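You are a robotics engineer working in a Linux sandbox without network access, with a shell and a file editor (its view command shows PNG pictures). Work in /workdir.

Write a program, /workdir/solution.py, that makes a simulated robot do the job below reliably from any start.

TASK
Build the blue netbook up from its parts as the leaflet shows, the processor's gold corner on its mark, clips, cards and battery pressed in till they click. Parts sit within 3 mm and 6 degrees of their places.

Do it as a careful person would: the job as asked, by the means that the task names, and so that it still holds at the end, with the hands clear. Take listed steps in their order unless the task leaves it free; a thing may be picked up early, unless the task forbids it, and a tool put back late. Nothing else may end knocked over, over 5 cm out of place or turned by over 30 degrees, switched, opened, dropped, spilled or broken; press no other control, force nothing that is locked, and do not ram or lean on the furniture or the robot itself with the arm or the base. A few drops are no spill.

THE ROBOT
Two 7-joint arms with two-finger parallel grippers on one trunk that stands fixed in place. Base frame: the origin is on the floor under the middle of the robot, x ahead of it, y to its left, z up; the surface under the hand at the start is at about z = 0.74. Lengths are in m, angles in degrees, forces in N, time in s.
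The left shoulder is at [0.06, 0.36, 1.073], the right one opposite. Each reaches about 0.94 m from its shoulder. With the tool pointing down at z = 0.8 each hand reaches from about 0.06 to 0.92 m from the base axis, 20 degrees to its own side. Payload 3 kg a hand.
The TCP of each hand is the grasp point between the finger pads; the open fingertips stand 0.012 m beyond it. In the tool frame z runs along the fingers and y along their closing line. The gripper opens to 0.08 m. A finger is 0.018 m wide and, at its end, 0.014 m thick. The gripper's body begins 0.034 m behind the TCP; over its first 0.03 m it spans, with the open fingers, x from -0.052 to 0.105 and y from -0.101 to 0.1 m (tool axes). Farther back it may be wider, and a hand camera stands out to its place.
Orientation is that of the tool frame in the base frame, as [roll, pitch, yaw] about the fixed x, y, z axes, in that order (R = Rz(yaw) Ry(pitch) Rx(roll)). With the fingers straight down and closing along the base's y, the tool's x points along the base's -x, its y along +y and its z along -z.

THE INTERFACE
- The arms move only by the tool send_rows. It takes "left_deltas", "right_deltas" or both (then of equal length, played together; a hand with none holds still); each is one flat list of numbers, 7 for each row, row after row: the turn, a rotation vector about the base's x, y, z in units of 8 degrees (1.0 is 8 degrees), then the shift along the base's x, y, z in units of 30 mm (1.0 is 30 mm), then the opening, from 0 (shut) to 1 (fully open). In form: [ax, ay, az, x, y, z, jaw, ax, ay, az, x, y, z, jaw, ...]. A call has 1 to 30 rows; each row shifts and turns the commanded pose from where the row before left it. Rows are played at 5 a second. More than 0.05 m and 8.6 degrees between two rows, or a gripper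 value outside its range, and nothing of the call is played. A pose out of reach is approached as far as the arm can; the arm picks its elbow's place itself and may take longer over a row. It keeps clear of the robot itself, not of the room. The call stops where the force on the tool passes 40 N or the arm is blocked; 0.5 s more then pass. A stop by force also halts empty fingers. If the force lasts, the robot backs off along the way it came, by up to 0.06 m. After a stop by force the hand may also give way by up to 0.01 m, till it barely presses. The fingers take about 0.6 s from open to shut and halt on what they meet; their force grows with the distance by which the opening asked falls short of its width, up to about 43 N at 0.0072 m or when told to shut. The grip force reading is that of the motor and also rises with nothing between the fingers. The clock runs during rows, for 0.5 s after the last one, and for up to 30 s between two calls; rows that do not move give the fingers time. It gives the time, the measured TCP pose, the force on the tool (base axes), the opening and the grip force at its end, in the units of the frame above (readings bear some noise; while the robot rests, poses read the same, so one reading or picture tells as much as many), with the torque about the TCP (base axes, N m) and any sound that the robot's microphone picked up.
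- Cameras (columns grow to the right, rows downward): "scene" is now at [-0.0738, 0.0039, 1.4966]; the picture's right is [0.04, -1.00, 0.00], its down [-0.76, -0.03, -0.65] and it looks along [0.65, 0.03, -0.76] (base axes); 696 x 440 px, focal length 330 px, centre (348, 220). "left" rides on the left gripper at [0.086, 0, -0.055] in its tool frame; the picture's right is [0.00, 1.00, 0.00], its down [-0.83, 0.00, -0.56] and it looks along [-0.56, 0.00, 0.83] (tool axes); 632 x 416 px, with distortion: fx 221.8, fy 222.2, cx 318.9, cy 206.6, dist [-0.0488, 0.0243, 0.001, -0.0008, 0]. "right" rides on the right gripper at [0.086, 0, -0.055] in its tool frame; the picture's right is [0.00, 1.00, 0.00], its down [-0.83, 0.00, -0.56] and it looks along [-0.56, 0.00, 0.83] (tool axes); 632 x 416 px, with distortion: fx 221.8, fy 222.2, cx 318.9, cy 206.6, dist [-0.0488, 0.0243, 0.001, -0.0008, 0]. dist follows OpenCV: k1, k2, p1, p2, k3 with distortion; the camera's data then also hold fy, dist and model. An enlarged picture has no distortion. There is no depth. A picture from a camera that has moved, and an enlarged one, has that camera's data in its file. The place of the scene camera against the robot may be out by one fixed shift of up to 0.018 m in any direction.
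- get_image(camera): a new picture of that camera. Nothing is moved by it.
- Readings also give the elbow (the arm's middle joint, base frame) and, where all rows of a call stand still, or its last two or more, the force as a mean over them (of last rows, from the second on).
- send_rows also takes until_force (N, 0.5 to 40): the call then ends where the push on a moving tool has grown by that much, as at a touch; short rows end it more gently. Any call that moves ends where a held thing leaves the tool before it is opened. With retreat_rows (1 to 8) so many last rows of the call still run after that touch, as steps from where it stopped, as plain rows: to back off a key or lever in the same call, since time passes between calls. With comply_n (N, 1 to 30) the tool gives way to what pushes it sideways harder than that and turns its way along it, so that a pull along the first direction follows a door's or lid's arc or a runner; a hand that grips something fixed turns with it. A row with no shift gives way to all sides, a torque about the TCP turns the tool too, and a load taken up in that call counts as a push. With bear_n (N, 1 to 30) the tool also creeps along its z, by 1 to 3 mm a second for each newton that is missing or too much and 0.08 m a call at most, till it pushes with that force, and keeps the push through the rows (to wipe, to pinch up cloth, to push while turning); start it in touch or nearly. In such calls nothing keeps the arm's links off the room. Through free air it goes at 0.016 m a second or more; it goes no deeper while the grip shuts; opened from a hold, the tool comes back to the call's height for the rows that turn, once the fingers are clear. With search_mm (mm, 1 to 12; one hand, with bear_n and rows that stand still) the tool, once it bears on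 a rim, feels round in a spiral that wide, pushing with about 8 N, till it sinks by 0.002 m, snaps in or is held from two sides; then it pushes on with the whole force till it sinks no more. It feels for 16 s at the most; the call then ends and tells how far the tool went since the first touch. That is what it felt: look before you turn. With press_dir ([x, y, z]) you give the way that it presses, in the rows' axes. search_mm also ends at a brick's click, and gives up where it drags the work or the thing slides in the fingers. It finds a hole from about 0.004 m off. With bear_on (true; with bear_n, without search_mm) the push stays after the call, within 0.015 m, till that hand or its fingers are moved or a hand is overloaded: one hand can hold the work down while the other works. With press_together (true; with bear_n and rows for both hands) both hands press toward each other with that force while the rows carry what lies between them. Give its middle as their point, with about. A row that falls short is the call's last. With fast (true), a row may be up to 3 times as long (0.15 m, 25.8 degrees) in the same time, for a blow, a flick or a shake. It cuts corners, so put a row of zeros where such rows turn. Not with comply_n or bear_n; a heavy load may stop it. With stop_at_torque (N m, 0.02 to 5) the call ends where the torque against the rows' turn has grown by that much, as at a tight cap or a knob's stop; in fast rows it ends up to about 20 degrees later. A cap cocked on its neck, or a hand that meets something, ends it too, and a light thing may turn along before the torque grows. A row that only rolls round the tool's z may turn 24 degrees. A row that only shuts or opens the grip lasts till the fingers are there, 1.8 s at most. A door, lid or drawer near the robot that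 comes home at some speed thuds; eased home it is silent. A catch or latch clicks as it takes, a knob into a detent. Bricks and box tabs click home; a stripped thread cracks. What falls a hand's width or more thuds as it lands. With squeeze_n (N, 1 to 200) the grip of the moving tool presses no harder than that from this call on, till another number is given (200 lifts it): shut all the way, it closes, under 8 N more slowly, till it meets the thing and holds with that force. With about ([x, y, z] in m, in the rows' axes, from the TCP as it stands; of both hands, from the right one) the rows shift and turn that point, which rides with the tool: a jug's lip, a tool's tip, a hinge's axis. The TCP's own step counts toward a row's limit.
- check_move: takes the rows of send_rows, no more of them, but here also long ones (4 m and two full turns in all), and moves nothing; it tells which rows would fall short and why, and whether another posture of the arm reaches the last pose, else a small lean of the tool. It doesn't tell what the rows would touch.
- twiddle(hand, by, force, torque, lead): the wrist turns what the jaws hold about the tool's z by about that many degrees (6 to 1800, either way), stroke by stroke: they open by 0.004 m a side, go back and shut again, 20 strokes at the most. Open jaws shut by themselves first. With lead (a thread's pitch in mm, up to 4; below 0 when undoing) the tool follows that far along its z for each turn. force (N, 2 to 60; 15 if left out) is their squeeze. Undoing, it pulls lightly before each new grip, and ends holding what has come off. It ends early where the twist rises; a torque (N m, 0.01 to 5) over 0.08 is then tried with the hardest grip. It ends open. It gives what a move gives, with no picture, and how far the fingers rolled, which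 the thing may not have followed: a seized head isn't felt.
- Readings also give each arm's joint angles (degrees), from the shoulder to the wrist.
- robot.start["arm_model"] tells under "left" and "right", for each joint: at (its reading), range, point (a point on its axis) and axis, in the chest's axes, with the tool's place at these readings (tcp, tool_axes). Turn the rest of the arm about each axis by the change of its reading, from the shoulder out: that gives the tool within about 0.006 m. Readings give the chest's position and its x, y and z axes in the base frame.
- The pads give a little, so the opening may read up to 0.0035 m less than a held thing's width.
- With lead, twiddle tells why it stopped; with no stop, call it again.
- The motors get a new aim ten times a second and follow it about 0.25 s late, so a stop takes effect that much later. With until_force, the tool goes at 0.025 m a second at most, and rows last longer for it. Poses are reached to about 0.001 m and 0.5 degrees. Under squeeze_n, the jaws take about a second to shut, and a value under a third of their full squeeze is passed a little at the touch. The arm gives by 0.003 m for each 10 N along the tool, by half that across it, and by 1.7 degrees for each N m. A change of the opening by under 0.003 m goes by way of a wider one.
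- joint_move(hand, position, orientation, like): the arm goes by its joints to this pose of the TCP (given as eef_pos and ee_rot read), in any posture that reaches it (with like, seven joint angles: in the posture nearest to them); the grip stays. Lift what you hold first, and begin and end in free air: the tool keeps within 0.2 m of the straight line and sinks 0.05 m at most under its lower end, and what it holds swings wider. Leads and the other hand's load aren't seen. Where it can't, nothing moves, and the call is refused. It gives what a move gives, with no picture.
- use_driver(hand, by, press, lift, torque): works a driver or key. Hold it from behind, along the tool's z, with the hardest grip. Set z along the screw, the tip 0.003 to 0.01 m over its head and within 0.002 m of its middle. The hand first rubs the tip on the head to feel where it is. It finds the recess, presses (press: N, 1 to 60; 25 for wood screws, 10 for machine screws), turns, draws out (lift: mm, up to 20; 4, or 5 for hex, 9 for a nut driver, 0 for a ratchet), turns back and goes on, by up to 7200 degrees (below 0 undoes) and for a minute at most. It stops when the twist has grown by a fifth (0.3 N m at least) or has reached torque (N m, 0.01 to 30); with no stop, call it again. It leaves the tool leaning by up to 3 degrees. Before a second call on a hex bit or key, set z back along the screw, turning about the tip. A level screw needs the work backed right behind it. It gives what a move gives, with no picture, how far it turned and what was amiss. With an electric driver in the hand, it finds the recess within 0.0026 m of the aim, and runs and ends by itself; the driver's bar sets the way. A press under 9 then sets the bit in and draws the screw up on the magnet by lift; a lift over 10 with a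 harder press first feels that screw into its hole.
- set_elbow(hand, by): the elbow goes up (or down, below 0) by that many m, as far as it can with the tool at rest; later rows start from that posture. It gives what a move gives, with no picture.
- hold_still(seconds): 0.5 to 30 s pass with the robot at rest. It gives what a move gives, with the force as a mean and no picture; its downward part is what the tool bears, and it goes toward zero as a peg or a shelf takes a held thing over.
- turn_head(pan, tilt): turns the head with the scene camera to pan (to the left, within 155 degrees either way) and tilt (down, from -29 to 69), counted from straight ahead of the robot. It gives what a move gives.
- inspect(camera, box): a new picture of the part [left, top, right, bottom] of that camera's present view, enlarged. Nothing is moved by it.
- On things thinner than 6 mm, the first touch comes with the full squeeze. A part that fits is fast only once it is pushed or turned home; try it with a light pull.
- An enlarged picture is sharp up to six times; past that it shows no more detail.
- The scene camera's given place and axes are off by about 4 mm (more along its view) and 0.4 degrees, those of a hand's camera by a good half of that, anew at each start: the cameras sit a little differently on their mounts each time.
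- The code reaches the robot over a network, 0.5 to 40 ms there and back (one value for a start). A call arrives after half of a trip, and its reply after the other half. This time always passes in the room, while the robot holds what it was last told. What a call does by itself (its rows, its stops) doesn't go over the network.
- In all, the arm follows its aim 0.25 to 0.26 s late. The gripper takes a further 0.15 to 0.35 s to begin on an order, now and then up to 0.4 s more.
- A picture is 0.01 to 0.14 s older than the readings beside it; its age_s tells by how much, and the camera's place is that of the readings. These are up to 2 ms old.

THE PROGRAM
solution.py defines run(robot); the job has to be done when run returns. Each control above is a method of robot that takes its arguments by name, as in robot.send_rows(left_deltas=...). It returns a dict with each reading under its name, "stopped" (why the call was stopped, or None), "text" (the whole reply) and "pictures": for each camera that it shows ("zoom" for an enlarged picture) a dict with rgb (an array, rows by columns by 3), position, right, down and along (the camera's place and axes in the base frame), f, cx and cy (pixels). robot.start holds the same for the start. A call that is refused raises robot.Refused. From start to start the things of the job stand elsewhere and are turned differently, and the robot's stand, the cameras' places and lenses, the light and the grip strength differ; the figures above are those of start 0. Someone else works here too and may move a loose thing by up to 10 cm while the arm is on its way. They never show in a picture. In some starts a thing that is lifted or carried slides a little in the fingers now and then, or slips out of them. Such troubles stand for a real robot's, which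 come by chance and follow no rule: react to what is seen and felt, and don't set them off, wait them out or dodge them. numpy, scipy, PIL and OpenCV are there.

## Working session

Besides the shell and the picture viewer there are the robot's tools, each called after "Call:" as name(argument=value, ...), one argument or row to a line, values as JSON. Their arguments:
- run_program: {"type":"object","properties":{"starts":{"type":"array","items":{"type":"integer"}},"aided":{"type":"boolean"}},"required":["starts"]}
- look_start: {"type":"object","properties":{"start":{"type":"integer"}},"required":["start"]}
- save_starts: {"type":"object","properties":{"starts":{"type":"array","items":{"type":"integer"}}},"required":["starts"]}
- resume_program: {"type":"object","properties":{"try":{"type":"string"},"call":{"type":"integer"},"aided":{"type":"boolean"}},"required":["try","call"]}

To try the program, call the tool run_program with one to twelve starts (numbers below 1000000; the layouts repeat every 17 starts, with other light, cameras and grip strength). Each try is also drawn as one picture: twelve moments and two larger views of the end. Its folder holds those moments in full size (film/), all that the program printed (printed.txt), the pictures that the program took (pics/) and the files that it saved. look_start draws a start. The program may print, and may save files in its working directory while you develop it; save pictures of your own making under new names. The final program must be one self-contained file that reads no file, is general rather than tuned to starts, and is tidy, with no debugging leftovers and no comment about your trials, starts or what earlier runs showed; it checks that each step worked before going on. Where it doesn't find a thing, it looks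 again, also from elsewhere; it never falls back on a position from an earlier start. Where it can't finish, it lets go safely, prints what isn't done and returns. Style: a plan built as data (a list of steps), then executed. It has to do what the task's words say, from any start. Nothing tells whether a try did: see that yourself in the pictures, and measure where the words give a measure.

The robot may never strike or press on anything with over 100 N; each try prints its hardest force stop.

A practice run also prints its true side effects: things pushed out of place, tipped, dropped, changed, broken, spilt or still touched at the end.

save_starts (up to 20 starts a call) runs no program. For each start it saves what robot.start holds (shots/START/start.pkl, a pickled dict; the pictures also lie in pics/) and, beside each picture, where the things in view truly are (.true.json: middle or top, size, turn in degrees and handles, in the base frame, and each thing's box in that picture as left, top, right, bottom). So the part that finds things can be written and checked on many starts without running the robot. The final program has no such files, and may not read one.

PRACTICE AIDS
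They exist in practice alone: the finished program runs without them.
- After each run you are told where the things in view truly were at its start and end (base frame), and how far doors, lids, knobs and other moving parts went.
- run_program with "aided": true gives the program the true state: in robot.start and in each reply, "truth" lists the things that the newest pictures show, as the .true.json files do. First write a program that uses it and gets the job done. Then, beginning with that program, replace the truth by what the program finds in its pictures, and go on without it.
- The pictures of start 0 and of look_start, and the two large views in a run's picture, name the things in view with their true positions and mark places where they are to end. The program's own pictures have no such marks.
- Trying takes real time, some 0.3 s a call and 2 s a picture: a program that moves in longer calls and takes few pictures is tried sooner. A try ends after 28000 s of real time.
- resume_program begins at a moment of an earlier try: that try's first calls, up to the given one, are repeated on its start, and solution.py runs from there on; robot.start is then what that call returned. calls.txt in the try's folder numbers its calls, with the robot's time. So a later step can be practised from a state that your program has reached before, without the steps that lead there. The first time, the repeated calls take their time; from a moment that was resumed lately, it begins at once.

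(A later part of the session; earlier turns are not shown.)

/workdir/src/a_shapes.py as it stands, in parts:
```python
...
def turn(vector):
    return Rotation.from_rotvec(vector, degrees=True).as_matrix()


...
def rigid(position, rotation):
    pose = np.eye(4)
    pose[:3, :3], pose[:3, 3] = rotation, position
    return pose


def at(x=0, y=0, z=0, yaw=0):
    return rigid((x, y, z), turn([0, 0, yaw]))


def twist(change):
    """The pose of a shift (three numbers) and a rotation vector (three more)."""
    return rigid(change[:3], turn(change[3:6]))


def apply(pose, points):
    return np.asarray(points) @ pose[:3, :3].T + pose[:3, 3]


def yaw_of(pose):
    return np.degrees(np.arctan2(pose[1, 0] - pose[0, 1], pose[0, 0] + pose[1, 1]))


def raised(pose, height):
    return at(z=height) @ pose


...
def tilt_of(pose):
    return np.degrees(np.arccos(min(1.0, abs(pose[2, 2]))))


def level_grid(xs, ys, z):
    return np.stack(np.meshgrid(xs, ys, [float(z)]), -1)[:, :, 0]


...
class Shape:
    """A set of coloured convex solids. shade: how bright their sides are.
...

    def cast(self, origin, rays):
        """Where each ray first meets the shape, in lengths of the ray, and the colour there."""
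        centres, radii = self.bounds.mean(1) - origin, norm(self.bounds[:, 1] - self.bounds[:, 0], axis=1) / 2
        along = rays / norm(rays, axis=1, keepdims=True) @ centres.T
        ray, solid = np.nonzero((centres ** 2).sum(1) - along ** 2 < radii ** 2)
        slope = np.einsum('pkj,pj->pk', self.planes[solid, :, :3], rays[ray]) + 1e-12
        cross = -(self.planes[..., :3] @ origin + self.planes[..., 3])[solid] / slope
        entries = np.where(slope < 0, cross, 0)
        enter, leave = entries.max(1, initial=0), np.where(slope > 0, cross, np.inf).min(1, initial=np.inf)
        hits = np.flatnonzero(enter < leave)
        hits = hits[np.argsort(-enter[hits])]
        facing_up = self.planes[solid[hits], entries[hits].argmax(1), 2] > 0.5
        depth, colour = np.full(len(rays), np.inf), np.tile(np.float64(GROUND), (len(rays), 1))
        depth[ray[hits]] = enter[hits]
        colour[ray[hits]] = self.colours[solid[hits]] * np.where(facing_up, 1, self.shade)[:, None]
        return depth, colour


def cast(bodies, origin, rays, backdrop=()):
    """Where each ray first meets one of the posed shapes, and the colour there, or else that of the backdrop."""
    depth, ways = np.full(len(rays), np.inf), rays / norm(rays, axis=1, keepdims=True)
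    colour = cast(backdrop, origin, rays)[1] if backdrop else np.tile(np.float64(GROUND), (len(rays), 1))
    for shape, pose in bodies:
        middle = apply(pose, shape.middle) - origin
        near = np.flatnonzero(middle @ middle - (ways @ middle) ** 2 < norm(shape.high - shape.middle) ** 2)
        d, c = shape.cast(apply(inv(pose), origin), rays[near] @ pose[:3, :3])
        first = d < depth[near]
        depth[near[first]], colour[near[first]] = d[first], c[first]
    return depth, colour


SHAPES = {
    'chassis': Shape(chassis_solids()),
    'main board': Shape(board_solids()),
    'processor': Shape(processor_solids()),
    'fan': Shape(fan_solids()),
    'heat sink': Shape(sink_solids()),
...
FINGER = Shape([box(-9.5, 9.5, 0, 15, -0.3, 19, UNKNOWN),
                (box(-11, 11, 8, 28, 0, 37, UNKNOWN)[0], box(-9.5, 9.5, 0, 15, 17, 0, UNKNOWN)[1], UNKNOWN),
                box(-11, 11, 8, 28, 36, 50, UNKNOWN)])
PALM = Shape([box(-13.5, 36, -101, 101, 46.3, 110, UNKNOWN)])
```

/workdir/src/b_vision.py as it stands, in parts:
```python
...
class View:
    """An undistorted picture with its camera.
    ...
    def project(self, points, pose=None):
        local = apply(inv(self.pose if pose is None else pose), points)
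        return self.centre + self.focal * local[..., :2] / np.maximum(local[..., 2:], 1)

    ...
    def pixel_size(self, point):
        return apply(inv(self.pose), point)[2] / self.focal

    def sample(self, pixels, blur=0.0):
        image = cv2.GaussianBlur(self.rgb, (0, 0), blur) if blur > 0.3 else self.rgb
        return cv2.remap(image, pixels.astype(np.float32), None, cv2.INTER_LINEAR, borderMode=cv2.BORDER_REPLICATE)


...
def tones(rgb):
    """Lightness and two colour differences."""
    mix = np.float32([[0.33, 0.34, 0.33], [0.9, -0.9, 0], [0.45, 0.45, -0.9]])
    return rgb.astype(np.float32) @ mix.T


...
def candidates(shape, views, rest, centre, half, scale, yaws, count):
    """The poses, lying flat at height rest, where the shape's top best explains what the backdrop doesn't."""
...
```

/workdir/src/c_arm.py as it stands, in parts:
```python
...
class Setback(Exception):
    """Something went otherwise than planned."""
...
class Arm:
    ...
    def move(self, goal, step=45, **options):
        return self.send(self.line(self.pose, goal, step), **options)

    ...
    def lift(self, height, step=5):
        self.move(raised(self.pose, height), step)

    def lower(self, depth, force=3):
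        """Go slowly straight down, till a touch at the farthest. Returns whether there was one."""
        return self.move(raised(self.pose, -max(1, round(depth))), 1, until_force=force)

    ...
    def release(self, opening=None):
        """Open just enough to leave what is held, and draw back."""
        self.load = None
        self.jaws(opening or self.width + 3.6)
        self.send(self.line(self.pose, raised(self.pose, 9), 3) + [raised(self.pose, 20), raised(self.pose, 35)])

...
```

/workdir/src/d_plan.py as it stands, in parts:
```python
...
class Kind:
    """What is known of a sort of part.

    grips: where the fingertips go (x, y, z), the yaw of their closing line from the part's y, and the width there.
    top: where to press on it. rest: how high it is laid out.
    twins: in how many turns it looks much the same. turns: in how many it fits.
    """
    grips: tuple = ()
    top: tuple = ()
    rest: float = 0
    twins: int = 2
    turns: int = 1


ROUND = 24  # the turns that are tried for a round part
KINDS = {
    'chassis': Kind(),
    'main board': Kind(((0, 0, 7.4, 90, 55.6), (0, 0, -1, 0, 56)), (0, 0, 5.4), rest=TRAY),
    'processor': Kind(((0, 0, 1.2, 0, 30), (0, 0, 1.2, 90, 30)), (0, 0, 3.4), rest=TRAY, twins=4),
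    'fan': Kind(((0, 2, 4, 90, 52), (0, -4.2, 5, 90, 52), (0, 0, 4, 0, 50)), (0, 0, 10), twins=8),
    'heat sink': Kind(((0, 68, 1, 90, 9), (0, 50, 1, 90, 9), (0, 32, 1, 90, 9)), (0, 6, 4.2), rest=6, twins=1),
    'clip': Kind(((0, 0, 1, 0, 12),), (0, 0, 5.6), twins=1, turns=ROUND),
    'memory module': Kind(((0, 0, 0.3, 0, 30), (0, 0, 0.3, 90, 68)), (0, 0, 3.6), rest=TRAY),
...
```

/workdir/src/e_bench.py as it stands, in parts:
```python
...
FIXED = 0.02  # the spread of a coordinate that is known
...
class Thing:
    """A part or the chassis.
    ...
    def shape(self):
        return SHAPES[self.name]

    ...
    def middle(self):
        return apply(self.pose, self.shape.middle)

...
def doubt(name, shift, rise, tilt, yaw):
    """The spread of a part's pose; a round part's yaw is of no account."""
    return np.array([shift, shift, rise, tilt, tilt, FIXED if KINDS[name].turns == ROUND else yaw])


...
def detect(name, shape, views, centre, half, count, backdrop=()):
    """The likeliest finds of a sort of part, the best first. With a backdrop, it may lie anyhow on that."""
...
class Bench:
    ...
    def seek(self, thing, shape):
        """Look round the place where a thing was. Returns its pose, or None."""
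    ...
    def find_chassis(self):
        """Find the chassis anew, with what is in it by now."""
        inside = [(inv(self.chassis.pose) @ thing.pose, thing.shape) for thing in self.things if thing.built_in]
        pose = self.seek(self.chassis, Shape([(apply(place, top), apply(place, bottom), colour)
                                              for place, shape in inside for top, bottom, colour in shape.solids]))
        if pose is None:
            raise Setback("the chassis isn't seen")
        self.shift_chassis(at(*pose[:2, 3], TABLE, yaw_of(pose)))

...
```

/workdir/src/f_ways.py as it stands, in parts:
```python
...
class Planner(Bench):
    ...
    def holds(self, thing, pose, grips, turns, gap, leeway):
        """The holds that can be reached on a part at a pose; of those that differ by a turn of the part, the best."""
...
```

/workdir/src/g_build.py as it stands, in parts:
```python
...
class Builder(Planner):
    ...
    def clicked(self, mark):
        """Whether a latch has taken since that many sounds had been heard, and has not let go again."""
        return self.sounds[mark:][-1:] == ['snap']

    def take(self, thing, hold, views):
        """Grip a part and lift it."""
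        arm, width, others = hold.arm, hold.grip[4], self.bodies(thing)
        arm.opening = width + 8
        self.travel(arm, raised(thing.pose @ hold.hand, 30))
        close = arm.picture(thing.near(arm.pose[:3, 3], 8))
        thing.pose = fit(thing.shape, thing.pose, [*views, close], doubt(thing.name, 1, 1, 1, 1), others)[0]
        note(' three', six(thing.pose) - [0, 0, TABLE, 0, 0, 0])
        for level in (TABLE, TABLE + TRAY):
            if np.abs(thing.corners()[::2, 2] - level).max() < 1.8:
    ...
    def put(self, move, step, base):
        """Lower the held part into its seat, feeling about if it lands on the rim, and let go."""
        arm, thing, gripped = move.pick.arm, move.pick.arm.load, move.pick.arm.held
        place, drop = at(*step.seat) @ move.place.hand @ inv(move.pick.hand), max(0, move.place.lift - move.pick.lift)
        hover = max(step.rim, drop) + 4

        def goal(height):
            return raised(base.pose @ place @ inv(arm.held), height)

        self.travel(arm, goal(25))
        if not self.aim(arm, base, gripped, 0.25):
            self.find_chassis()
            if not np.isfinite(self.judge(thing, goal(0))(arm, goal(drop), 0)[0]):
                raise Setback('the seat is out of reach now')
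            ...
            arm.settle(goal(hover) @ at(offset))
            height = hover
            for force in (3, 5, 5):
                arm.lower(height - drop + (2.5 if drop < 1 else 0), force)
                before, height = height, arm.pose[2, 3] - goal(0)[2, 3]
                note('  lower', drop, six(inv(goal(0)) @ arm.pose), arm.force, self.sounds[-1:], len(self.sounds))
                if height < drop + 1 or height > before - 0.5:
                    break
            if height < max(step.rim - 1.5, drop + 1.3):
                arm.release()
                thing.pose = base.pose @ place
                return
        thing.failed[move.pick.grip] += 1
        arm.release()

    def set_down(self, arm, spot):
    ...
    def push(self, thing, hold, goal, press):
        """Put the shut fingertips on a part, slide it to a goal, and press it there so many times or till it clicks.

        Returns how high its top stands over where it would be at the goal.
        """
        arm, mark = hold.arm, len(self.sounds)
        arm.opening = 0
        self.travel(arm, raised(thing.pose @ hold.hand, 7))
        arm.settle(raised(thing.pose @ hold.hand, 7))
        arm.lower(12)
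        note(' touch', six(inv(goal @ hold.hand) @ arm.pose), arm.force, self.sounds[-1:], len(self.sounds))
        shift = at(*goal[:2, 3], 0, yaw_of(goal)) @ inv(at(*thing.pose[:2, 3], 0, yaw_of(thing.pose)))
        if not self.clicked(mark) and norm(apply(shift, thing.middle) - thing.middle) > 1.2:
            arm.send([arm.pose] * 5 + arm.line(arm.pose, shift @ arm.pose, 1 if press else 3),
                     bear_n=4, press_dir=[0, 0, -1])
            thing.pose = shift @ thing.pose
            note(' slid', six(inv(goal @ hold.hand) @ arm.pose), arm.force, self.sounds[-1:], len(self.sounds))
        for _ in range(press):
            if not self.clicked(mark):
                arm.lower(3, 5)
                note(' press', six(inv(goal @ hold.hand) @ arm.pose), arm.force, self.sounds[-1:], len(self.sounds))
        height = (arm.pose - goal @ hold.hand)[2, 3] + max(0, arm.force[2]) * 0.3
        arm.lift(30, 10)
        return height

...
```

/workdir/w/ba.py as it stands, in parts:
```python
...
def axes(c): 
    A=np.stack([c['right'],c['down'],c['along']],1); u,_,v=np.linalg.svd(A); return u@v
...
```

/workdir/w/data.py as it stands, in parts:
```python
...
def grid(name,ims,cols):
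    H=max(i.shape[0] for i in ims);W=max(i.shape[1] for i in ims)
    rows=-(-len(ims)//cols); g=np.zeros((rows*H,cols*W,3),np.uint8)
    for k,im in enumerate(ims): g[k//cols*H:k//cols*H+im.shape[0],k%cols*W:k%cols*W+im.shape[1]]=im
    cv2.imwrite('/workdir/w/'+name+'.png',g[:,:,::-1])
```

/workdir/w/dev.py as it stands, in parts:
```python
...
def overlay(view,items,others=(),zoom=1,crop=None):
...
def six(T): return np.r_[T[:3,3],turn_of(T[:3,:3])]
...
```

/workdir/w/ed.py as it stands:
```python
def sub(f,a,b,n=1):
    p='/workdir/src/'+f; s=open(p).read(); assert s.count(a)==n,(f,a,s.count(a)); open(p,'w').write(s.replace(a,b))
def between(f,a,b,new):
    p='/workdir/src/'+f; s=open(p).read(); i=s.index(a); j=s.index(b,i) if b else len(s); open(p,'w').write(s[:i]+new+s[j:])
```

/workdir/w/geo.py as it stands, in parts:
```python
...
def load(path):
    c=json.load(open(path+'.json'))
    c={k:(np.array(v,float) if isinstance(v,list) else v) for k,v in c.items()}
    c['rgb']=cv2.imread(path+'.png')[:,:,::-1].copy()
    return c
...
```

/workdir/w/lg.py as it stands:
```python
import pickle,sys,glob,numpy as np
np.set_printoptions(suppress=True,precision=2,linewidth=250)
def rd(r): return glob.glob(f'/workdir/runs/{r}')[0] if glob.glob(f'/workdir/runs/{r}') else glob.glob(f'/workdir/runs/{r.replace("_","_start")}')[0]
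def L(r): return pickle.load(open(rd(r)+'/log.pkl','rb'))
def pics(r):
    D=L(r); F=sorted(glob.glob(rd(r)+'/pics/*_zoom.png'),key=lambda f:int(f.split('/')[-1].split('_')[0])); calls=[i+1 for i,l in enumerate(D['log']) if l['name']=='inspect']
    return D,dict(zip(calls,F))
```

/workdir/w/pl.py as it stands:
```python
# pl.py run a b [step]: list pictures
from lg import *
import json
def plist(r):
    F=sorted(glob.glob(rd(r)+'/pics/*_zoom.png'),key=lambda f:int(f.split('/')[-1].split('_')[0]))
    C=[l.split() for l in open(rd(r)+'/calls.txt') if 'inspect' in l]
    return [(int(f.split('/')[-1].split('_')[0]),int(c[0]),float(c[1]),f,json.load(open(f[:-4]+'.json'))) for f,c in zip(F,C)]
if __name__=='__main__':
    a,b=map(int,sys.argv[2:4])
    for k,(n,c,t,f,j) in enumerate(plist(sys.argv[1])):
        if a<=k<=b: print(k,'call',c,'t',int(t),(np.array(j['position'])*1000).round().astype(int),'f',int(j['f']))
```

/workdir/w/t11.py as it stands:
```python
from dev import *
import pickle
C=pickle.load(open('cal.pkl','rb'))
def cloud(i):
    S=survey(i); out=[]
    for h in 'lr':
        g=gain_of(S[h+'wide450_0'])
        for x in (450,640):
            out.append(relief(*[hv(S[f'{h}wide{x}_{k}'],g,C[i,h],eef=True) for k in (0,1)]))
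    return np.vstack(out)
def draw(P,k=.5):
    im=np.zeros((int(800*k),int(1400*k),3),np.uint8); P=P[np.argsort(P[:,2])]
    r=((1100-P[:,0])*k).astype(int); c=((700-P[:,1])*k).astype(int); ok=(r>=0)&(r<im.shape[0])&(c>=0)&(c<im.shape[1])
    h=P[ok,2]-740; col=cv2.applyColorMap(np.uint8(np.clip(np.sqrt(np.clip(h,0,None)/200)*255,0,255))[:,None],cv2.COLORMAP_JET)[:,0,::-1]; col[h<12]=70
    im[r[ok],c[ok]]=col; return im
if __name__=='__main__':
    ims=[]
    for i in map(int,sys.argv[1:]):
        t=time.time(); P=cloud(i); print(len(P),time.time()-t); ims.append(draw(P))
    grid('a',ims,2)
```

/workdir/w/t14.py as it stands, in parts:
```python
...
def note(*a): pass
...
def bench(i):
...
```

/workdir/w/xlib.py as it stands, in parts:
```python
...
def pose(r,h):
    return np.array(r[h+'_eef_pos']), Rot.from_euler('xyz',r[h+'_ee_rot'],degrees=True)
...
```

```bash
cd /workdir && python3 - <<'E'
import sys; sys.path.insert(0,'w')
from ed import *
sub('d_plan.py','''    twins: in how many turns it looks much the same. turns: in how many it fits.
''','''    twins: in how many turns it looks much the same. turns: in how many it fits.
    perches: it stays on its seat only once it has clicked.
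''')
sub('d_plan.py','''    turns: int = 1
''','''    turns: int = 1
    perches: bool = False
''')
sub('d_plan.py','(0, 0, 5.6), twins=1, turns=ROUND)','(0, 0, 5.6), twins=1, turns=ROUND, perches=True)')
sub('g_build.py','''        hover = max(step.rim, drop) + 4
''','''        hover, perches, mark = max(step.rim, drop) + 4, KINDS[thing.name].perches, len(self.sounds)
''')
sub('g_build.py','''            if height < max(step.rim - 1.5, drop + 1.3):
                arm.release()
                thing.pose = base.pose @ place
                return
        thing.failed[move.pick.grip] += 1
        arm.release()
''','''            entered = height < max(step.rim - 1.5, drop + 1.3)
            if perches:
                self.bear_down(arm, mark, 4 if entered else 0)
            if self.clicked(mark) or (entered and not perches):
                arm.release()
                thing.pose = base.pose @ place
                return
        thing.failed[move.pick.grip] += 1
        if perches:
            arm.lift(15)
            raise Setback(f"the {thing.name} doesn't click")
        arm.release()
''')
sub('g_build.py','''        for _ in range(press):
            if not self.clicked(mark):
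                arm.lower(3, 5)
                note(' press', six(inv(goal @ hold.hand) @ arm.pose), arm.force, self.sounds[-1:], len(self.sounds))
''','''        self.bear_down(arm, mark, press)
''')
sub('g_build.py','''    def take(self, thing, hold, views):
''','''    def bear_down(self, arm, mark, strokes):
        """Press in so many short strokes, or till there is a click."""
        for _ in range(strokes):
            if not self.clicked(mark):
                arm.lower(3, 5)
                note(' press', arm.pose[2, 3], arm.force, self.sounds[-1:], len(self.sounds))

    def take(self, thing, hold, views):
''')
E
cat w/dev.py; sed -n 1,40p w/t14.py; cat w/ov.py; python3 -c "import mujoco" ; python3 -c "import pybullet"
```

```text
import sys,glob,time
import numpy as np
np.set_printoptions(suppress=True,precision=2,linewidth=200)
for f in sorted(glob.glob('/workdir/src/[a-y]_*.py')): exec(compile(open(f).read(),f,'exec'))
from data import survey,truth,grid,load
NAMES={'chassis':'chassis','main board':'main board','processor':'processor','fan':'fan','heat sink':'heat sink','clip':'clip','memory module':'memory','wireless card':'wireless','storage card':'storage','clock cell':'cell','USB board':'usb','speaker':'speaker','battery':'battery'}
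RESTS={'chassis':0,'main board':11,'processor':11,'fan':0,'heat sink':8,'clip':0,'memory module':11,'wireless card':11,'storage card':11,'clock cell':11,'USB board':11,'speaker':0,'battery':0}
def overlay(view,items,others=(),zoom=1,crop=None):
    im=np.clip(view.rgb,0,255).astype(np.uint8)
    im=cv2.resize(im,None,fx=zoom,fy=zoom,interpolation=cv2.INTER_CUBIC); allp=[]
    for shape,pose in items:
        e=Edges(shape,pose,view,others)
        if not len(e.points): continue
        e.measure(pose,2); m=e.misses(pose); px=view.project(apply(pose,e.points)); allp.append(px)
        for p,w,mm in zip(px,e.weights,m):
            q=((p+.5)*zoom-.5).round().astype(int)
            cv2.circle(im,tuple(map(int,q)),1 if zoom>1.5 else 0,(0,255,0) if w>.5 and abs(mm)<1 else (255,255,0) if w>.5 else (255,0,255),-1)
    if crop and allp:
        p=np.vstack(allp)*zoom; a=np.maximum(p.min(0)-crop,0).astype(int); b=(p.max(0)+crop).astype(int); im=im[a[1]:b[1],a[0]:b[0]]
    return im
def six(T): return np.r_[T[:3,3],turn_of(T[:3,:3])]
NOM=rigid([85.6,0,-54.4],turn([0,-34.25,0])@np.array([[0,-1,0],[1,0,0],[0,0,1.]]))
TIPS=rigid([0,0,12.3],np.diag([-1.,1,-1]))
def gain_of(p):
    v=hv(p); g=np.stack(np.meshgrid(np.arange(330,800,10),np.arange(-400,400,10),[740]),-1).reshape(1,-1,3); px=v.project(g)
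    return np.array(GROUND)/np.median(v.sample(px)[v.holds(px)],0)
def hv(p,gain=1,mount=np.eye(4),w=0,eef=True):
    H=p['tool']@TIPS
    return View(p,p['tool']@NOM,mount,gain,[(FINGER,H@at(0,0,0,a)@at(0,w/2)) for a in (0,180)])
def refine(name,obs,solids,minn=25,thr=0.25,reach=4):
    """obs: (view,pose,others). per edge segment: outward and z displacement"""
    shape=SHAPES[name]; seg=[]; spacing=np.clip(shape.radius/35,0.6,2.5); info={}
    for si,(top,bottom,col) in enumerate(solids):
        for li,loop in enumerate((top,bottom) if top[0,2]-bottom[0,2]>0.5 else (top,)):
            for k,(a,b) in enumerate(zip(loop,np.roll(loop,1,axis=0))):
                n=max(1,round(norm(b-a)/spacing)); o=np.cross(b-a,[0,0,1]); o/=norm(o); o*=np.sign(o@((a+b)/2-loop.mean(0)))
                key=(si,li,int(round(np.degrees(np.arctan2(o[1],o[0]))/90))%4); seg+=[(key,o)]*n; info.setdefault(key,[]).append((a+b)/2)
    tree=cKDTree(np.c_[shape.points,shape.tangents]); rows={}; cols={}
    for view,pose,others in obs:
        e=Edges(shape,pose,view,others)
        if len(e.points)<5: continue
        e.measure(pose,reach); m=-e.misses(pose); P=e.points.copy(); base=e.across(pose)
        idx=cKDTree(shape.points).query(P)[1]; O=np.array([seg[i][1] for i in idx])
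        e.points=P+O*.1; jo=(e.across(pose)-base)*10; e.points=P+[0,0,.1]; jz=(e.across(pose)-base)*10; e.points=P
        sc=1/view.pixel_size(apply(pose,shape.middle))
        for i,w,a,b,c in zip(idx,e.weights,jo,jz,m): rows.setdefault(seg[i][0],[]).append((w,a/sc,b/sc,c/sc))
    for key in sorted(rows):
        r=np.array(rows[key]); ok=r[:,0]>.5
        if len(r)<minn: continue
        c=np.mean(info[key],0); tag='%2d %s %s at %s n=%d ok=%.2f'%(key[0],'tb'[key[1]],['+X','+Y','-X','-Y'][key[2]],np.round(c,1),len(r),ok.mean())
        if ok.sum()<10: print(tag); continue
        A,b=r[ok,1:3],r[ok,3]
        s=least_squares(lambda p:np.r_[A@p-b,p[1]*.04*np.sqrt(len(b))],[0,0],loss='soft_l1',f_scale=.15)
        if np.abs(s.x).max()>thr or ok.mean()<.6: print(tag,'out %.2f up %.2f rms %.2f'%(*s.x,np.median(np.abs(s.fun))))
def colours(name,obs):
    shape=SHAPES[name]; acc={}
    for view,pose,others in obs:
        g=np.stack(np.meshgrid(np.arange(0,632,3.),np.arange(0,415,3.)),-1).reshape(-1,2); B=[(shape,pose),*others,*view.robot]
        cs=[cast(B,view.pose[:3,3],view.rays(g+d))[1] for d in ((0,0),(2,0),(-2,0),(0,2),(0,-2))]
        same=np.all([np.abs(c-cs[0]).sum(1)<1 for c in cs],0); px=view.rgb[g[:,1].astype(int),g[:,0].astype(int)]
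        for c in np.unique(cs[0][same],axis=0):
            k=same&(cs[0]==c).all(1)
            if k.sum()>5: acc.setdefault(tuple(c.round().astype(int).tolist()),[]).append(np.median(px[k],0))
    for c,v in acc.items(): print('   colour',c,len(v),np.median(v,0).round(),'+-',np.std(v,0).round())
# offline: planner on the surveyed layouts
from t11 import *
import dev
def note(*a): pass
dev.note=note
class FakeRobot: pass
def bench(i):
    r=FakeRobot(); r.start=pickle.load(open(f'/workdir/shots/{i}/start.pkl','rb')); b=Planner(r)
    try: b.things,b.cloud,b.marks=pickle.load(open(f'/tmp/c{i}.pkl','rb')); b.things=[Thing(*t) for t in b.things]; b.chassis=b.things[0]; return b
    except FileNotFoundError: pass
    S=survey(i); b.tune=lambda *a: Thing('chassis',C[i],True)
    def overlook(arm,shift=0):
        h=arm.side[0]; g=gain_of(S[h+'wide450_0']); f=lambda k:hv(S[h+k],g,C[i,h])
        return [(f(f'wide{x}_0'),f(f'wide{x}_1')) for x in (450,640)],[f(k) for k in ('half450_0','half450_1','half640_0','half640_1')]
    b.overlook=overlook; b.survey(); pickle.dump(([(t.name,t.pose,t.built_in,t.merit) for t in b.things],b.cloud,b.marks),open(f'/tmp/c{i}.pkl','wb')); return b
def show(m): return '%s%.0f'%(m.pick.arm.side[0],m.cost)+('p%.0f'%tilt_of(m.pick.hand) if tilt_of(m.pick.hand)>1 else '')+('d%.0f'%m.place.lift if m.place.lift>1.5 else '')
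if __name__=='__main__':
  for i in map(int,sys.argv[1:]):
    b=bench(i); line=[]; T=truth(i); t0=time.time()
    for step in PLAN:
        base=next(t for t in b.things if t.name==step.base); loose=[t for t in b.things if t.name==step.part and not t.built_in]
        if not loose: line.append(step.part[:4]+' MISSING'); continue
        t=loose[0]; goal=base.pose@at(*step.seat)
        ok=[x for x in T if NAMES[t.name] in x['name'] and norm(np.array(x['centre'][:2])*1000-t.middle[:2])<10]
        tag=step.part[:3]+('' if ok or t.name=='battery' else '?')+' '
        try: b.standpoints_round(b.arm_for(t),t.middle,150+.7*t.shape.radius,26)
        except Setback: tag+='NOVIEW '
        try:
          for _ in range(4):
            picks,places=b.picks(t,t.pose),b.places(t,goal); m=best_move(picks,places)
            if not places: tag+='NOPLACE'; break
            if not picks:
                d=b.drag(t)
                if not d:
                    o=b.hindrance(t)
                    if not o: raise Setback()
                    p=b.picks(o,o.pose); c,f,spot=b.relay(o,p,p,np.array([400,o.middle[1]/2])); tag+='clear %s %s '%(o.name,spot is not None and spot[:2,3].round()); o.pose=spot; continue
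                h,g=d; tag+='drag%s p%.0f '%((g-t.pose)[:2,3].round(),tilt_of(h.hand)); t.pose=g; continue
            if not m or m.cost>min(p.cost for p in places.values())+6:
                c,f,spot=b.relay(t,picks,places,(t.middle+b.chassis.middle)/2)
# ov.py run call[:name] ... : overlays of the last fits made at these calls
from dev import *
from lg import *
def mk(v,F):
    w=View(load(F[v['call']][:-4]),v['given'],inv(v['given'])@v['pose'],v['gain'],[(FINGER if k>=len(v["robot"])-2 else PALM,p) for k,p in enumerate(v["robot"])]); w.call=v['call']; return w
def getfit(D,F,call,name=None,k=-1):
    fs=[f for f in D['fits'] if f['call']==call and (not name or name in f['name'])]
    f=dict(max(fs,key=lambda f:f['share']) if fs[k]['by'] in('recognise','<listcomp>') else fs[k]); f['views']=[mk(v,F) for v in f['views']]; f['others']=[(SHAPES[n],p) for n,p in f['others']]; f['shape']=SHAPES[f['name']]; return f
if __name__=='__main__':
    ims=[]; r=None
    for a in sys.argv[1:]:
        if '_' in a: r=a; D,F=pics(r); continue
        if a[0]=='p': ims.append(load(F[int(a[1:])][:-4])['rgb']); continue
        c,n,vi=(a.split(':')+['',''])[:3]; f=getfit(D,F,int(c),n)
        for v in ([f['views'][int(vi)]] if vi else f['views']):
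            im=overlay(v,[(f['shape'],f['pose'])],f['others']); cv2.putText(im,'%s %d %s %.2f'%(r,v.call,f['name'],f['share']),(5,15),0,.5,(255,255,0),1); ims.append(im)
    grid('a',ims,min(len(ims),2 if len(ims)<=4 else 3))Traceback (most recent call last):
  File "<string>", line 1, in <module>
    import pybullet
ModuleNotFoundError: No module named 'pybullet'
```

```bash
cd /workdir/w && cat > drop.py <<'E'
# offline drops of my own shapes
from t14 import *
import mujoco, multiprocessing as mp
def meshes(name,tag):
    A=[];G=[]
    for k,(top,bot,_) in enumerate(SHAPES[name].solids):
        if (top[:,2]-bot[:,2]).max()<0.3: continue
        A.append(f'<mesh name="{tag}_{k}" vertex="{" ".join("%.5f"%x for x in (np.vstack([top,bot])/1000).ravel())}"/>'); G.append(f'<geom type="mesh" mesh="{tag}_{k}"/>')
    return A,G
def pq(P):
    q=Rotation.from_matrix(P[:3,:3]).as_quat(); return np.r_[P[:3,3]/1000,q[3],q[:3]]
def world(b,t,extra=''):
    A=[];B=[]
    for k,o in enumerate(b.things):
        if not o.built_in and o is not t: continue
        a,g=meshes(o.name,f'm{k}'); A+=a; p=pq(o.pose)
        B.append(f'<body pos="{p[0]} {p[1]} {p[2]}" quat="{p[3]} {p[4]} {p[5]} {p[6]}">'+('<freejoint/>' if o is t else '')+''.join(g)+'</body>')
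    m=mujoco.MjModel.from_xml_string(f'<mujoco><option timestep="0.0005" cone="elliptic" integrator="implicitfast"/><default><geom friction="0.6 0.005 0.0005" solref="0.004 1" density="2000"/></default><asset>{"".join(A)}</asset><worldbody><geom type="plane" size="2 2 1" pos="0 0 0.74"/>{"".join(B)}{extra}</worldbody></mujoco>')
    return m,mujoco.MjData(m)
def pose_of(d): return rigid(d.qpos[:3]*1000,Rotation.from_quat(np.r_[d.qpos[4:7],d.qpos[3]]).as_matrix())
def fall(m,d,P,v=(0,0,0),w=(0,0,0)):
    mujoco.mj_resetData(m,d); d.qpos[:7]=pq(P); d.qvel[:3]=v; d.qvel[3:6]=w; mujoco.mj_step(m,d,1400); return pose_of(d)
def stages(i):
    b=bench(i)
    for n,step in enumerate(PLAN):
        base=next(t for t in b.things if t.name==step.base); loose=[t for t in b.things if t.name==step.part and not t.built_in]
        if not loose: continue
        t=loose[0]; goal=base.pose@at(*step.seat); yield b,n,t,goal
        t.pose,t.built_in=goal,True
def job(i):
    rng=np.random.default_rng(i); out=[]
    for b,n,t,goal in stages(i):
        p0=t.pose; m,d=world(b,t); D=(goal-p0)[:2,3]
        for _ in range(16):
            u=rng.uniform(0.4,1); xy=p0[:2,3]+u*D+rng.normal(0,5,2); yaw=yaw_of(goal)+(1-u)*rng.uniform(-180,180)
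            P=at(*xy,740+rng.uniform(45,60)-t.shape.low[2],yaw)@twist([0,0,0,*rng.normal(0,6,2),0])
            out.append((i,n,fall(m,d,P,np.r_[D/norm(D)*rng.uniform(0,0.15),0],rng.normal(0,3,3))))
    return out
if __name__=='__main__':
    with mp.Pool(2) as pool: R=sum(pool.map(job,range(0,17,2)),[])
    pickle.dump(R,open('drops.pkl','wb')); S={}
    for i,n,P in R: S.setdefault(PLAN[n].part,[]).append(np.degrees(np.arccos(np.clip(P[2,2],-1,1))))
    print('bins 0 5 15 25 40 60 100 150 180')
    for k,v in S.items(): print('%-14s'%k,(np.histogram(v,[0,5,15,25,40,60,100,150,181])[0]*100/len(v)).round().astype(int))
E
time OMP_NUM_THREADS=1 python3 drop.py
```

```text
bins 0 5 15 25 40 60 100 150 180
main board     [49 51  0  1  0  0  0  0]
processor      [51 31  8  7  0  0  0  3]
fan            [36 32 12  9  9  1  0  2]
heat sink      [ 3 81 11  3  1  0  0  1]
clip           [61  3  5  2  1 11  1 15]
memory module  [38 39 12 10  1  0  0  1]
wireless card  [49 23 14  2  3  1  0  8]
storage card   [40 32 11  3  3  3  0  7]
clock cell     [66  6  7  3  6  1  3  8]
USB board      [52 16 15  5  4  3  0  5]
speaker        [54 18 10  6  1  3  0  9]
battery        [42 40 13  3  2  0  0  0]
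real	1m13.429s
user	2m11.886s
sys	0m0.541s
```

```bash
cd /workdir && python3 - <<'E'
import sys; sys.path.insert(0,'w')
from ed import *
sub('a_shapes.py','''    def cast(self, origin, rays):
        """Where each ray first meets the shape, in lengths of the ray, and the colour there."""''','''    def cast(self, origin, rays, up=(0, 0, 1)):
        """Where each ray first meets the shape, in lengths of the ray, and the colour there, lit from up."""''')
sub('a_shapes.py','entries[hits].argmax(1), 2] > 0.5','entries[hits].argmax(1), :3] @ up > 0.5')
sub('a_shapes.py','rays[near] @ pose[:3, :3])','rays[near] @ pose[:3, :3], pose[2, :3])')
sub('a_shapes.py','''    return np.degrees(np.arccos(min(1.0, abs(pose[2, 2]))))''','''    return np.degrees(np.arccos(np.clip(pose[2, 2], -1, 1)))''')
sub('a_shapes.py','''def cast(bodies, origin, rays, backdrop=()):''','''def joined(bodies):
    """Posed shapes as one shape."""
    return Shape([(apply(pose, top), apply(pose, bottom), colour)
                  for shape, pose in bodies for top, bottom, colour in shape.solids])


def cast(bodies, origin, rays, backdrop=()):''')
between('e_bench.py','        inside = [(inv(self.chassis.pose) @ thing.pose, thing.shape)','        if pose is None:\n            raise Setback("the chassis isn',
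'''        whole = joined((thing.shape, inv(self.chassis.pose) @ thing.pose) for thing in self.things if thing.built_in)
        pose = self.seek(self.chassis, whole)
''')
E
cd w; cat > real.py <<'E'
# views from the pictures of a final run; mount and gain from a dev run of the same start
from dev import *
from pl import plist
from lg import L
import re
def note(*a): pass
def setup(run,devrun,side):
    D=L(devrun); P=plist(run)
    for f in D['fits'][::-1]:
        v=f['views'][0]; l=D['log'][v['call']-1]
        if l['args'].get('camera')==side: break
    mount=inv(v['given'])@v['pose']; hand=inv(v['given'])@v['robot'][0]
    def view(k):
        p=load(P[k][3][:-4]); j=P[k][4]; u,_,vt=np.linalg.svd(np.stack([j[a] for a in('right','down','along')],1)); G=rigid(np.array(j['position'])*1000,u@vt); H=G@hand
        return View(p,G,mount,v['gain'],[(PALM,H)]+[(FINGER,H@at(yaw=a)@at(y=7)) for a in(0,180)])
    return view
def built(ch,n):
    out=[(SHAPES['chassis'],ch)]; B={'chassis':ch,'main board':ch@at(*PLAN[0].seat)}
    return out+[(SHAPES[s.part],B[s.base]@at(*s.seat)) for s in PLAN[:n]]
def chassis(views,guess,n):
    for sp in(8,2): guess,s=fit(SHAPES['chassis'],guess,views,doubt('chassis',sp,FIXED,FIXED,sp/3),built(guess,n)[1:])
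    return built(guess,n)
V38=setup('022_38','023_38','right'); V39=setup('022_39','023_39','right')
B38=chassis([V38(102),V38(104)],at(589,101,740,-90),6); B39a=chassis([V39(165),V39(167)],at(503,40,740,-163),10); B39b=chassis([V39(209),V39(211)],at(496,10,740,-157),10)
E
cat > t30.py <<'E'
from real import *
def evidence(shape,pose,views,others):
    steps=np.linspace(-1.1,1.1,30)*shape.radius; total=0
    for view in views:
        eye=view.pose[:3,3]; pts=apply(rigid(apply(pose,shape.middle),view.pose[:3,:3]),level_grid(steps,steps,0))
        px=view.project(pts); seen=view.sample(px).reshape(-1,3); rays=(pts-eye).reshape(-1,3)
        a,b=(np.minimum(norm(tones(seen-cast([*extra,*others,*view.robot],eye,rays)[1])*[.5,1,1],axis=1),50) for extra in([],[(shape,pose)]))
        total+=np.nansum((a-b)*view.holds(px).ravel())/len(a)
    return total/len(views)/10
def tumble(name,pose,views,others,tilts):
    shape=SHAPES[name]; out=[]; about=at(*apply(pose,shape.middle))
    for tilt,n in tilts:
      for k in range(n):
        for tw in range(min(2,KINDS[name].twins)):
          p=about@twist([0,0,0,*turn([0,0,yaw_of(pose)+360*k/n])[:,0]*tilt])@inv(about)@pose@at(yaw=180*tw)
          for sp in ((4,4,14,8),(1,1,5,3)): p,s=fit(shape,p,views,doubt(name,*sp),others)
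          out.append((s,evidence(shape,p,views,others),p,tilt,k))
    return sorted(out,key=lambda o:-o[0]-o[1])
if __name__=='__main__':
  ims=[]
  for name,V,B,ks,g in (('clip',V38,B38,(101,103),at(582,69,758)),('storage card',V39,B39a,(164,166),at(441,-62,763,-170)),('storage card',V39,B39b,(168,169),at(430,-130,749,-145)),('storage card',V39,B39b,(204,205),at(430,-130,749,-145))):
    vs=[V(k) for k in ks]; t=time.time()
    if ks[0]==164:
        f=detect(name,SHAPES[name],[V(162),V(163)],(440,-60),(135,135),3,B); g=f[0].pose; print([(round(x.merit,2),x.middle.round()) for x in f])
    R=tumble(name,g,vs,B,((0,1),(35,6),(70,6),(110,6),(180,1))); print(name,ks,'%.1fs'%(time.time()-t))
    for s,e,p,tl,k in R[:5]: print('  %.2f %.2f'%(s,e),apply(p,SHAPES[name].middle).round(),p[:3,2].round(2),round(tilt_of(p)),'from',tl,k)
    ims+=[cv2.resize(overlay(v,[(SHAPES[name],R[0][2])],B),None,fx=.55,fy=.55,interpolation=cv2.INTER_NEAREST) if 0 else overlay(v,[(SHAPES[name],R[0][2])],B,1.6,25)[:300,:330] for v in vs]
  grid('a',ims,4)
E
OMP_NUM_THREADS=1 python3 t30.py
```

```text
clip (101, 103) 19.2s
  0.61 1.71 [583.  70. 761.] [-0.09 -0.85  0.52] 59 from 35 0
  0.49 1.66 [583.  69. 760.] [-0.18 -0.85  0.5 ] 60 from 70 0
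  0.48 1.66 [583.  69. 760.] [ 0.18  0.85 -0.5 ] 120 from 110 3
  0.39 1.62 [583.  70. 760.] [ 0.22  0.18 -0.96] 163 from 180 0
  0.53 1.41 [583.  69. 760.] [-0.35  0.51  0.79] 38 from 35 4
[(np.float64(1.8), array([432., -61., 764.])), (np.float64(1.69), array([432., -61., 764.])), (np.float64(1.55), array([432., -61., 764.])), (np.float64(1.48), array([432., -61., 764.])), (np.float64(1.15), array([417., -62., 763.])), (np.float64(1.08), array([416., -62., 764.])), (np.float64(1.04), array([419., -68., 761.]))]
storage card (164, 166) 67.8s
  0.77 0.83 [432. -60. 763.] [-0.14  0.26  0.95] 17 from 35 4
  0.76 0.83 [432. -60. 763.] [-0.13  0.26  0.96] 17 from 0 0
  0.76 0.83 [432. -60. 763.] [-0.13  0.27  0.96] 17 from 35 0
  0.75 0.83 [432. -60. 763.] [-0.13  0.26  0.96] 17 from 35 2
  0.74 0.82 [432. -60. 763.] [-0.14  0.26  0.95] 17 from 35 5
storage card (168, 169) 35.6s
  0.59 0.39 [ 429. -130.  749.] [ 0.57 -0.82  0.01] 90 from 70 3
  0.45 0.51 [ 425. -123.  752.] [ 0.24 -0.35 -0.9 ] 155 from 180 0
  0.32 0.59 [ 425. -123.  754.] [-0.21  0.35 -0.91] 156 from 180 0
  0.35 0.52 [ 427. -130.  740.] [-0.54  0.77 -0.33] 109 from 110 0
  0.15 0.69 [ 430. -131.  742.] [-0.5   0.68 -0.54] 122 from 110 0
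storage card (204, 205) 30.4s
  0.67 0.49 [ 430. -129.  750.] [ 0.57 -0.82  0.  ] 90 from 110 3
  0.64 0.45 [ 425. -123.  755.] [ 0.23 -0.33 -0.92] 156 from 180 0
  0.47 0.53 [ 426. -125.  750.] [ 0.27 -0.4  -0.88] 151 from 180 0
  0.52 0.44 [ 433. -127.  750.] [ 0.57 -0.82  0.  ] 90 from 70 3
  0.49 0.41 [ 429. -129.  756.] [ 0.56 -0.82  0.1 ] 84 from 110 3
```

View /workdir/w/a.png

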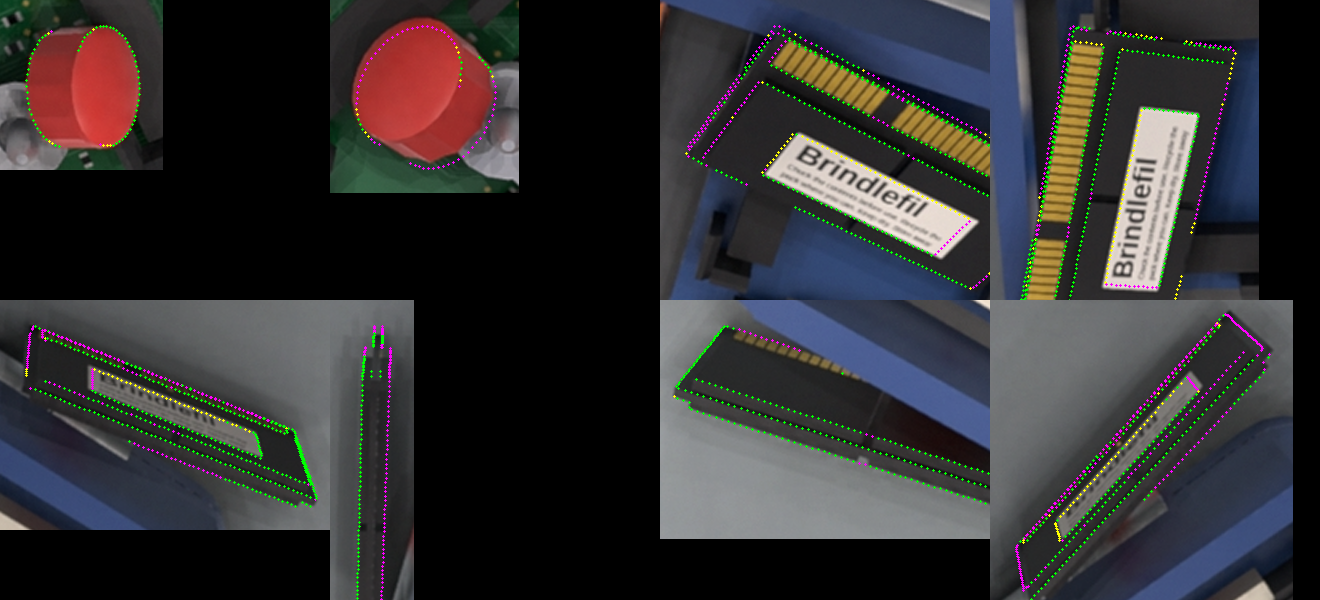

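```bash
cd /workdir && python3 - <<'E'
import sys; sys.path.insert(0,'w')
from ed import *
between('e_bench.py','def recognise(','class Bench:','''def spun(shape, pose, spin):
    """A pose turned about the shape's middle, by a rotation vector in the shape's axes."""
    return pose @ at(*shape.middle) @ twist([0, 0, 0, *spin]) @ at(*-shape.middle)


def recognise(name, shape, pose, views, spread, others=()):
    """Fit a part in each of the turns in which it looks much the same, and keep the best."""
    twins = KINDS[name].twins
    fits = [fit(shape, spun(shape, pose, (0, 0, 360 * k / twins)), views, spread, others) for k in range(twins)]
    return max(fits, key=itemgetter(1))


def detect(name, shape, views, centre, half, count, backdrop=(), lie=np.eye(4)):
    """The likeliest finds of a sort of part, the best first.

    With a backdrop, it may lie askew on that. lie: how it is turned over from lying flat.
    """
    kind, scale = KINDS[name], float(np.clip(shape.radius / 18, 1.5, 5))
    turns = 1 if tilt_of(lie) % 180 else kind.turns
    yaws = [0] if turns == ROUND else np.arange(0, 360 / turns, 12 if shape.radius < 50 else 5)
    spread = doubt(name, scale + 1, 1, FIXED, 5 if shape.radius < 50 else 2.5)
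    if name in ('main board', 'heat sink'):
        spread[2:5] = 4, 4, 2
    if backdrop:
        spread = doubt(name, scale + 2, 7, min(12, 500 / shape.radius), spread[5])
    for view in views:
        view.backdrop = backdrop
    found, outline = [], joined([(shape, lie)]) if tilt_of(lie) else shape
    for rest in (0, TRAY, 2 * TRAY) if backdrop else (kind.rest,):
        for pose, score in candidates(outline, views, TABLE + rest, centre, half, scale, yaws, count):
            middle = apply(pose, outline.middle)
            showing = [view for view in views if view.holds(view.project(middle))]
            showing.sort(key=lambda view: view.pixel_size(middle) + 0.003 * norm(view.project(middle) - [316, 207]))
            if showing:
                pose, share = recognise(name, shape, pose @ lie, showing[:2], spread)
                if backdrop and share > 0.25:
                    pose, share = max((pose, share), fit(shape, pose, showing[:2], spread), key=itemgetter(1))
                if share > 0.4:
                    found.append(Thing(name, pose, merit=score + share))
                    found[-1].score = score  # dev
    return sorted(found, key=attrgetter('merit'), reverse=True)


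''')
E
cd w; cat > t31.py <<'E'
from t30 import *
def lie(shape,spin):
    P=twist([0,0,0,*spin]); return raised(P,-apply(P,shape.points)[:,2].min())
for name,V,B,ks,c,true in (('clip',V38,B38,(105,106),(579,75),(583,70)),('storage card',V39,B39b,(170,171),(430,-110),(430,-130)),('storage card',V39,B39b,(206,207),(430,-110),(430,-130)),('storage card',V39,B39a,(162,163),(440,-60),(432,-60))):
    vs=[V(k) for k in ks]; S=SHAPES[name]; print(name,ks)
    if ks[0]==170: B=chassis(vs,B[0][1],10)
    for spin in ((0,0,0),(180,0,0),(75,0,0),(-75,0,0),(0,75,0))[:3 if name=='clip' else 5]:
        t=time.time(); F=detect(name,S,vs,c,(60,60),2,B,lie(S,spin))
        print('  ',spin,'%.0fs'%(time.time()-t),' | '.join('%s%.2f+%.2f e%.2f t%d'%('*' if norm(f.middle[:2]-true)<7 else '',f.score,f.merit-f.score,evidence(S,f.pose,vs,B),tilt_of(f.pose)) for f in F[:4]))
E
OMP_NUM_THREADS=1 python3 t31.py
```

```text
clip (105, 106)
   (0, 0, 0) 3s *0.90+0.89 e1.47 t8 | *0.93+0.86 e1.47 t7 | 0.77+1.00 e0.09 t5 | *0.87+0.89 e1.49 t12
   (180, 0, 0) 3s *0.90+0.90 e1.47 t171 | *0.93+0.86 e1.46 t169 | 0.77+1.00 e0.09 t174 | *0.87+0.89 e1.49 t167
   (75, 0, 0) 5s *0.90+0.64 e0.78 t111 | *0.91+0.59 e0.71 t114 | 0.76+0.64 e0.07 t124 | 0.75+0.64 e0.02 t96
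storage card (170, 171)
   (0, 0, 0) 9s 0.52+0.47 e0.15 t25
   (180, 0, 0) 10s 0.76+0.61 e0.13 t156 | 0.74+0.51 e0.03 t159
   (75, 0, 0) 12s 0.80+0.50 e0.08 t80 | *0.78+0.50 e0.08 t83 | 0.79+0.49 e0.08 t80 | 0.81+0.46 e0.09 t81
   (-75, 0, 0) 9s 0.80+0.59 e0.10 t80 | 0.81+0.55 e0.00 t80 | 0.77+0.56 e0.10 t80 | 0.80+0.52 e0.09 t81
   (0, 75, 0) 8s 0.72+0.66 e-0.02 t75 | 0.71+0.61 e-0.04 t75 | 0.72+0.53 e-0.04 t76 | 0.71+0.44 e-0.01 t74
storage card (206, 207)
   (0, 0, 0) 8s 0.52+0.54 e-0.08 t16 | 0.53+0.51 e-0.04 t14
   (180, 0, 0) 8s *0.84+0.44 e0.71 t160
   (75, 0, 0) 8s 0.77+0.70 e0.18 t75 | 0.74+0.71 e0.11 t74 | 0.75+0.66 e0.17 t104 | 0.76+0.56 e0.16 t74
   (-75, 0, 0) 10s 0.74+0.68 e0.18 t75 | 0.78+0.62 e0.18 t76 | 0.78+0.58 e0.16 t74 | 0.76+0.59 e0.17 t74
   (0, 75, 0) 10s 0.69+0.73 e0.02 t88 | 0.70+0.51 e0.03 t90 | 0.70+0.41 e-0.02 t72
storage card (162, 163)
   (0, 0, 0) 10s *0.93+0.88 e0.88 t15 | *0.80+0.90 e0.88 t16 | *0.67+0.87 e0.88 t16 | *0.61+0.87 e0.88 t16
   (180, 0, 0) 10s 0.78+0.56 e0.03 t154 | 0.79+0.51 e0.22 t159 | 0.77+0.40 e0.16 t163 | 0.76+0.42 e0.03 t162
   (75, 0, 0) 7s 0.76+0.73 e0.16 t87 | 0.78+0.68 e0.16 t86 | 0.79+0.61 e0.17 t86
   (-75, 0, 0) 7s 0.78+0.81 e0.15 t93 | 0.78+0.75 e0.16 t93 | 0.79+0.72 e0.08 t89 | 0.80+0.60 e0.16 t94
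   (0, 75, 0) 11s 0.77+0.41 e-0.20 t70 | 0.72+0.44 e0.13 t76
```

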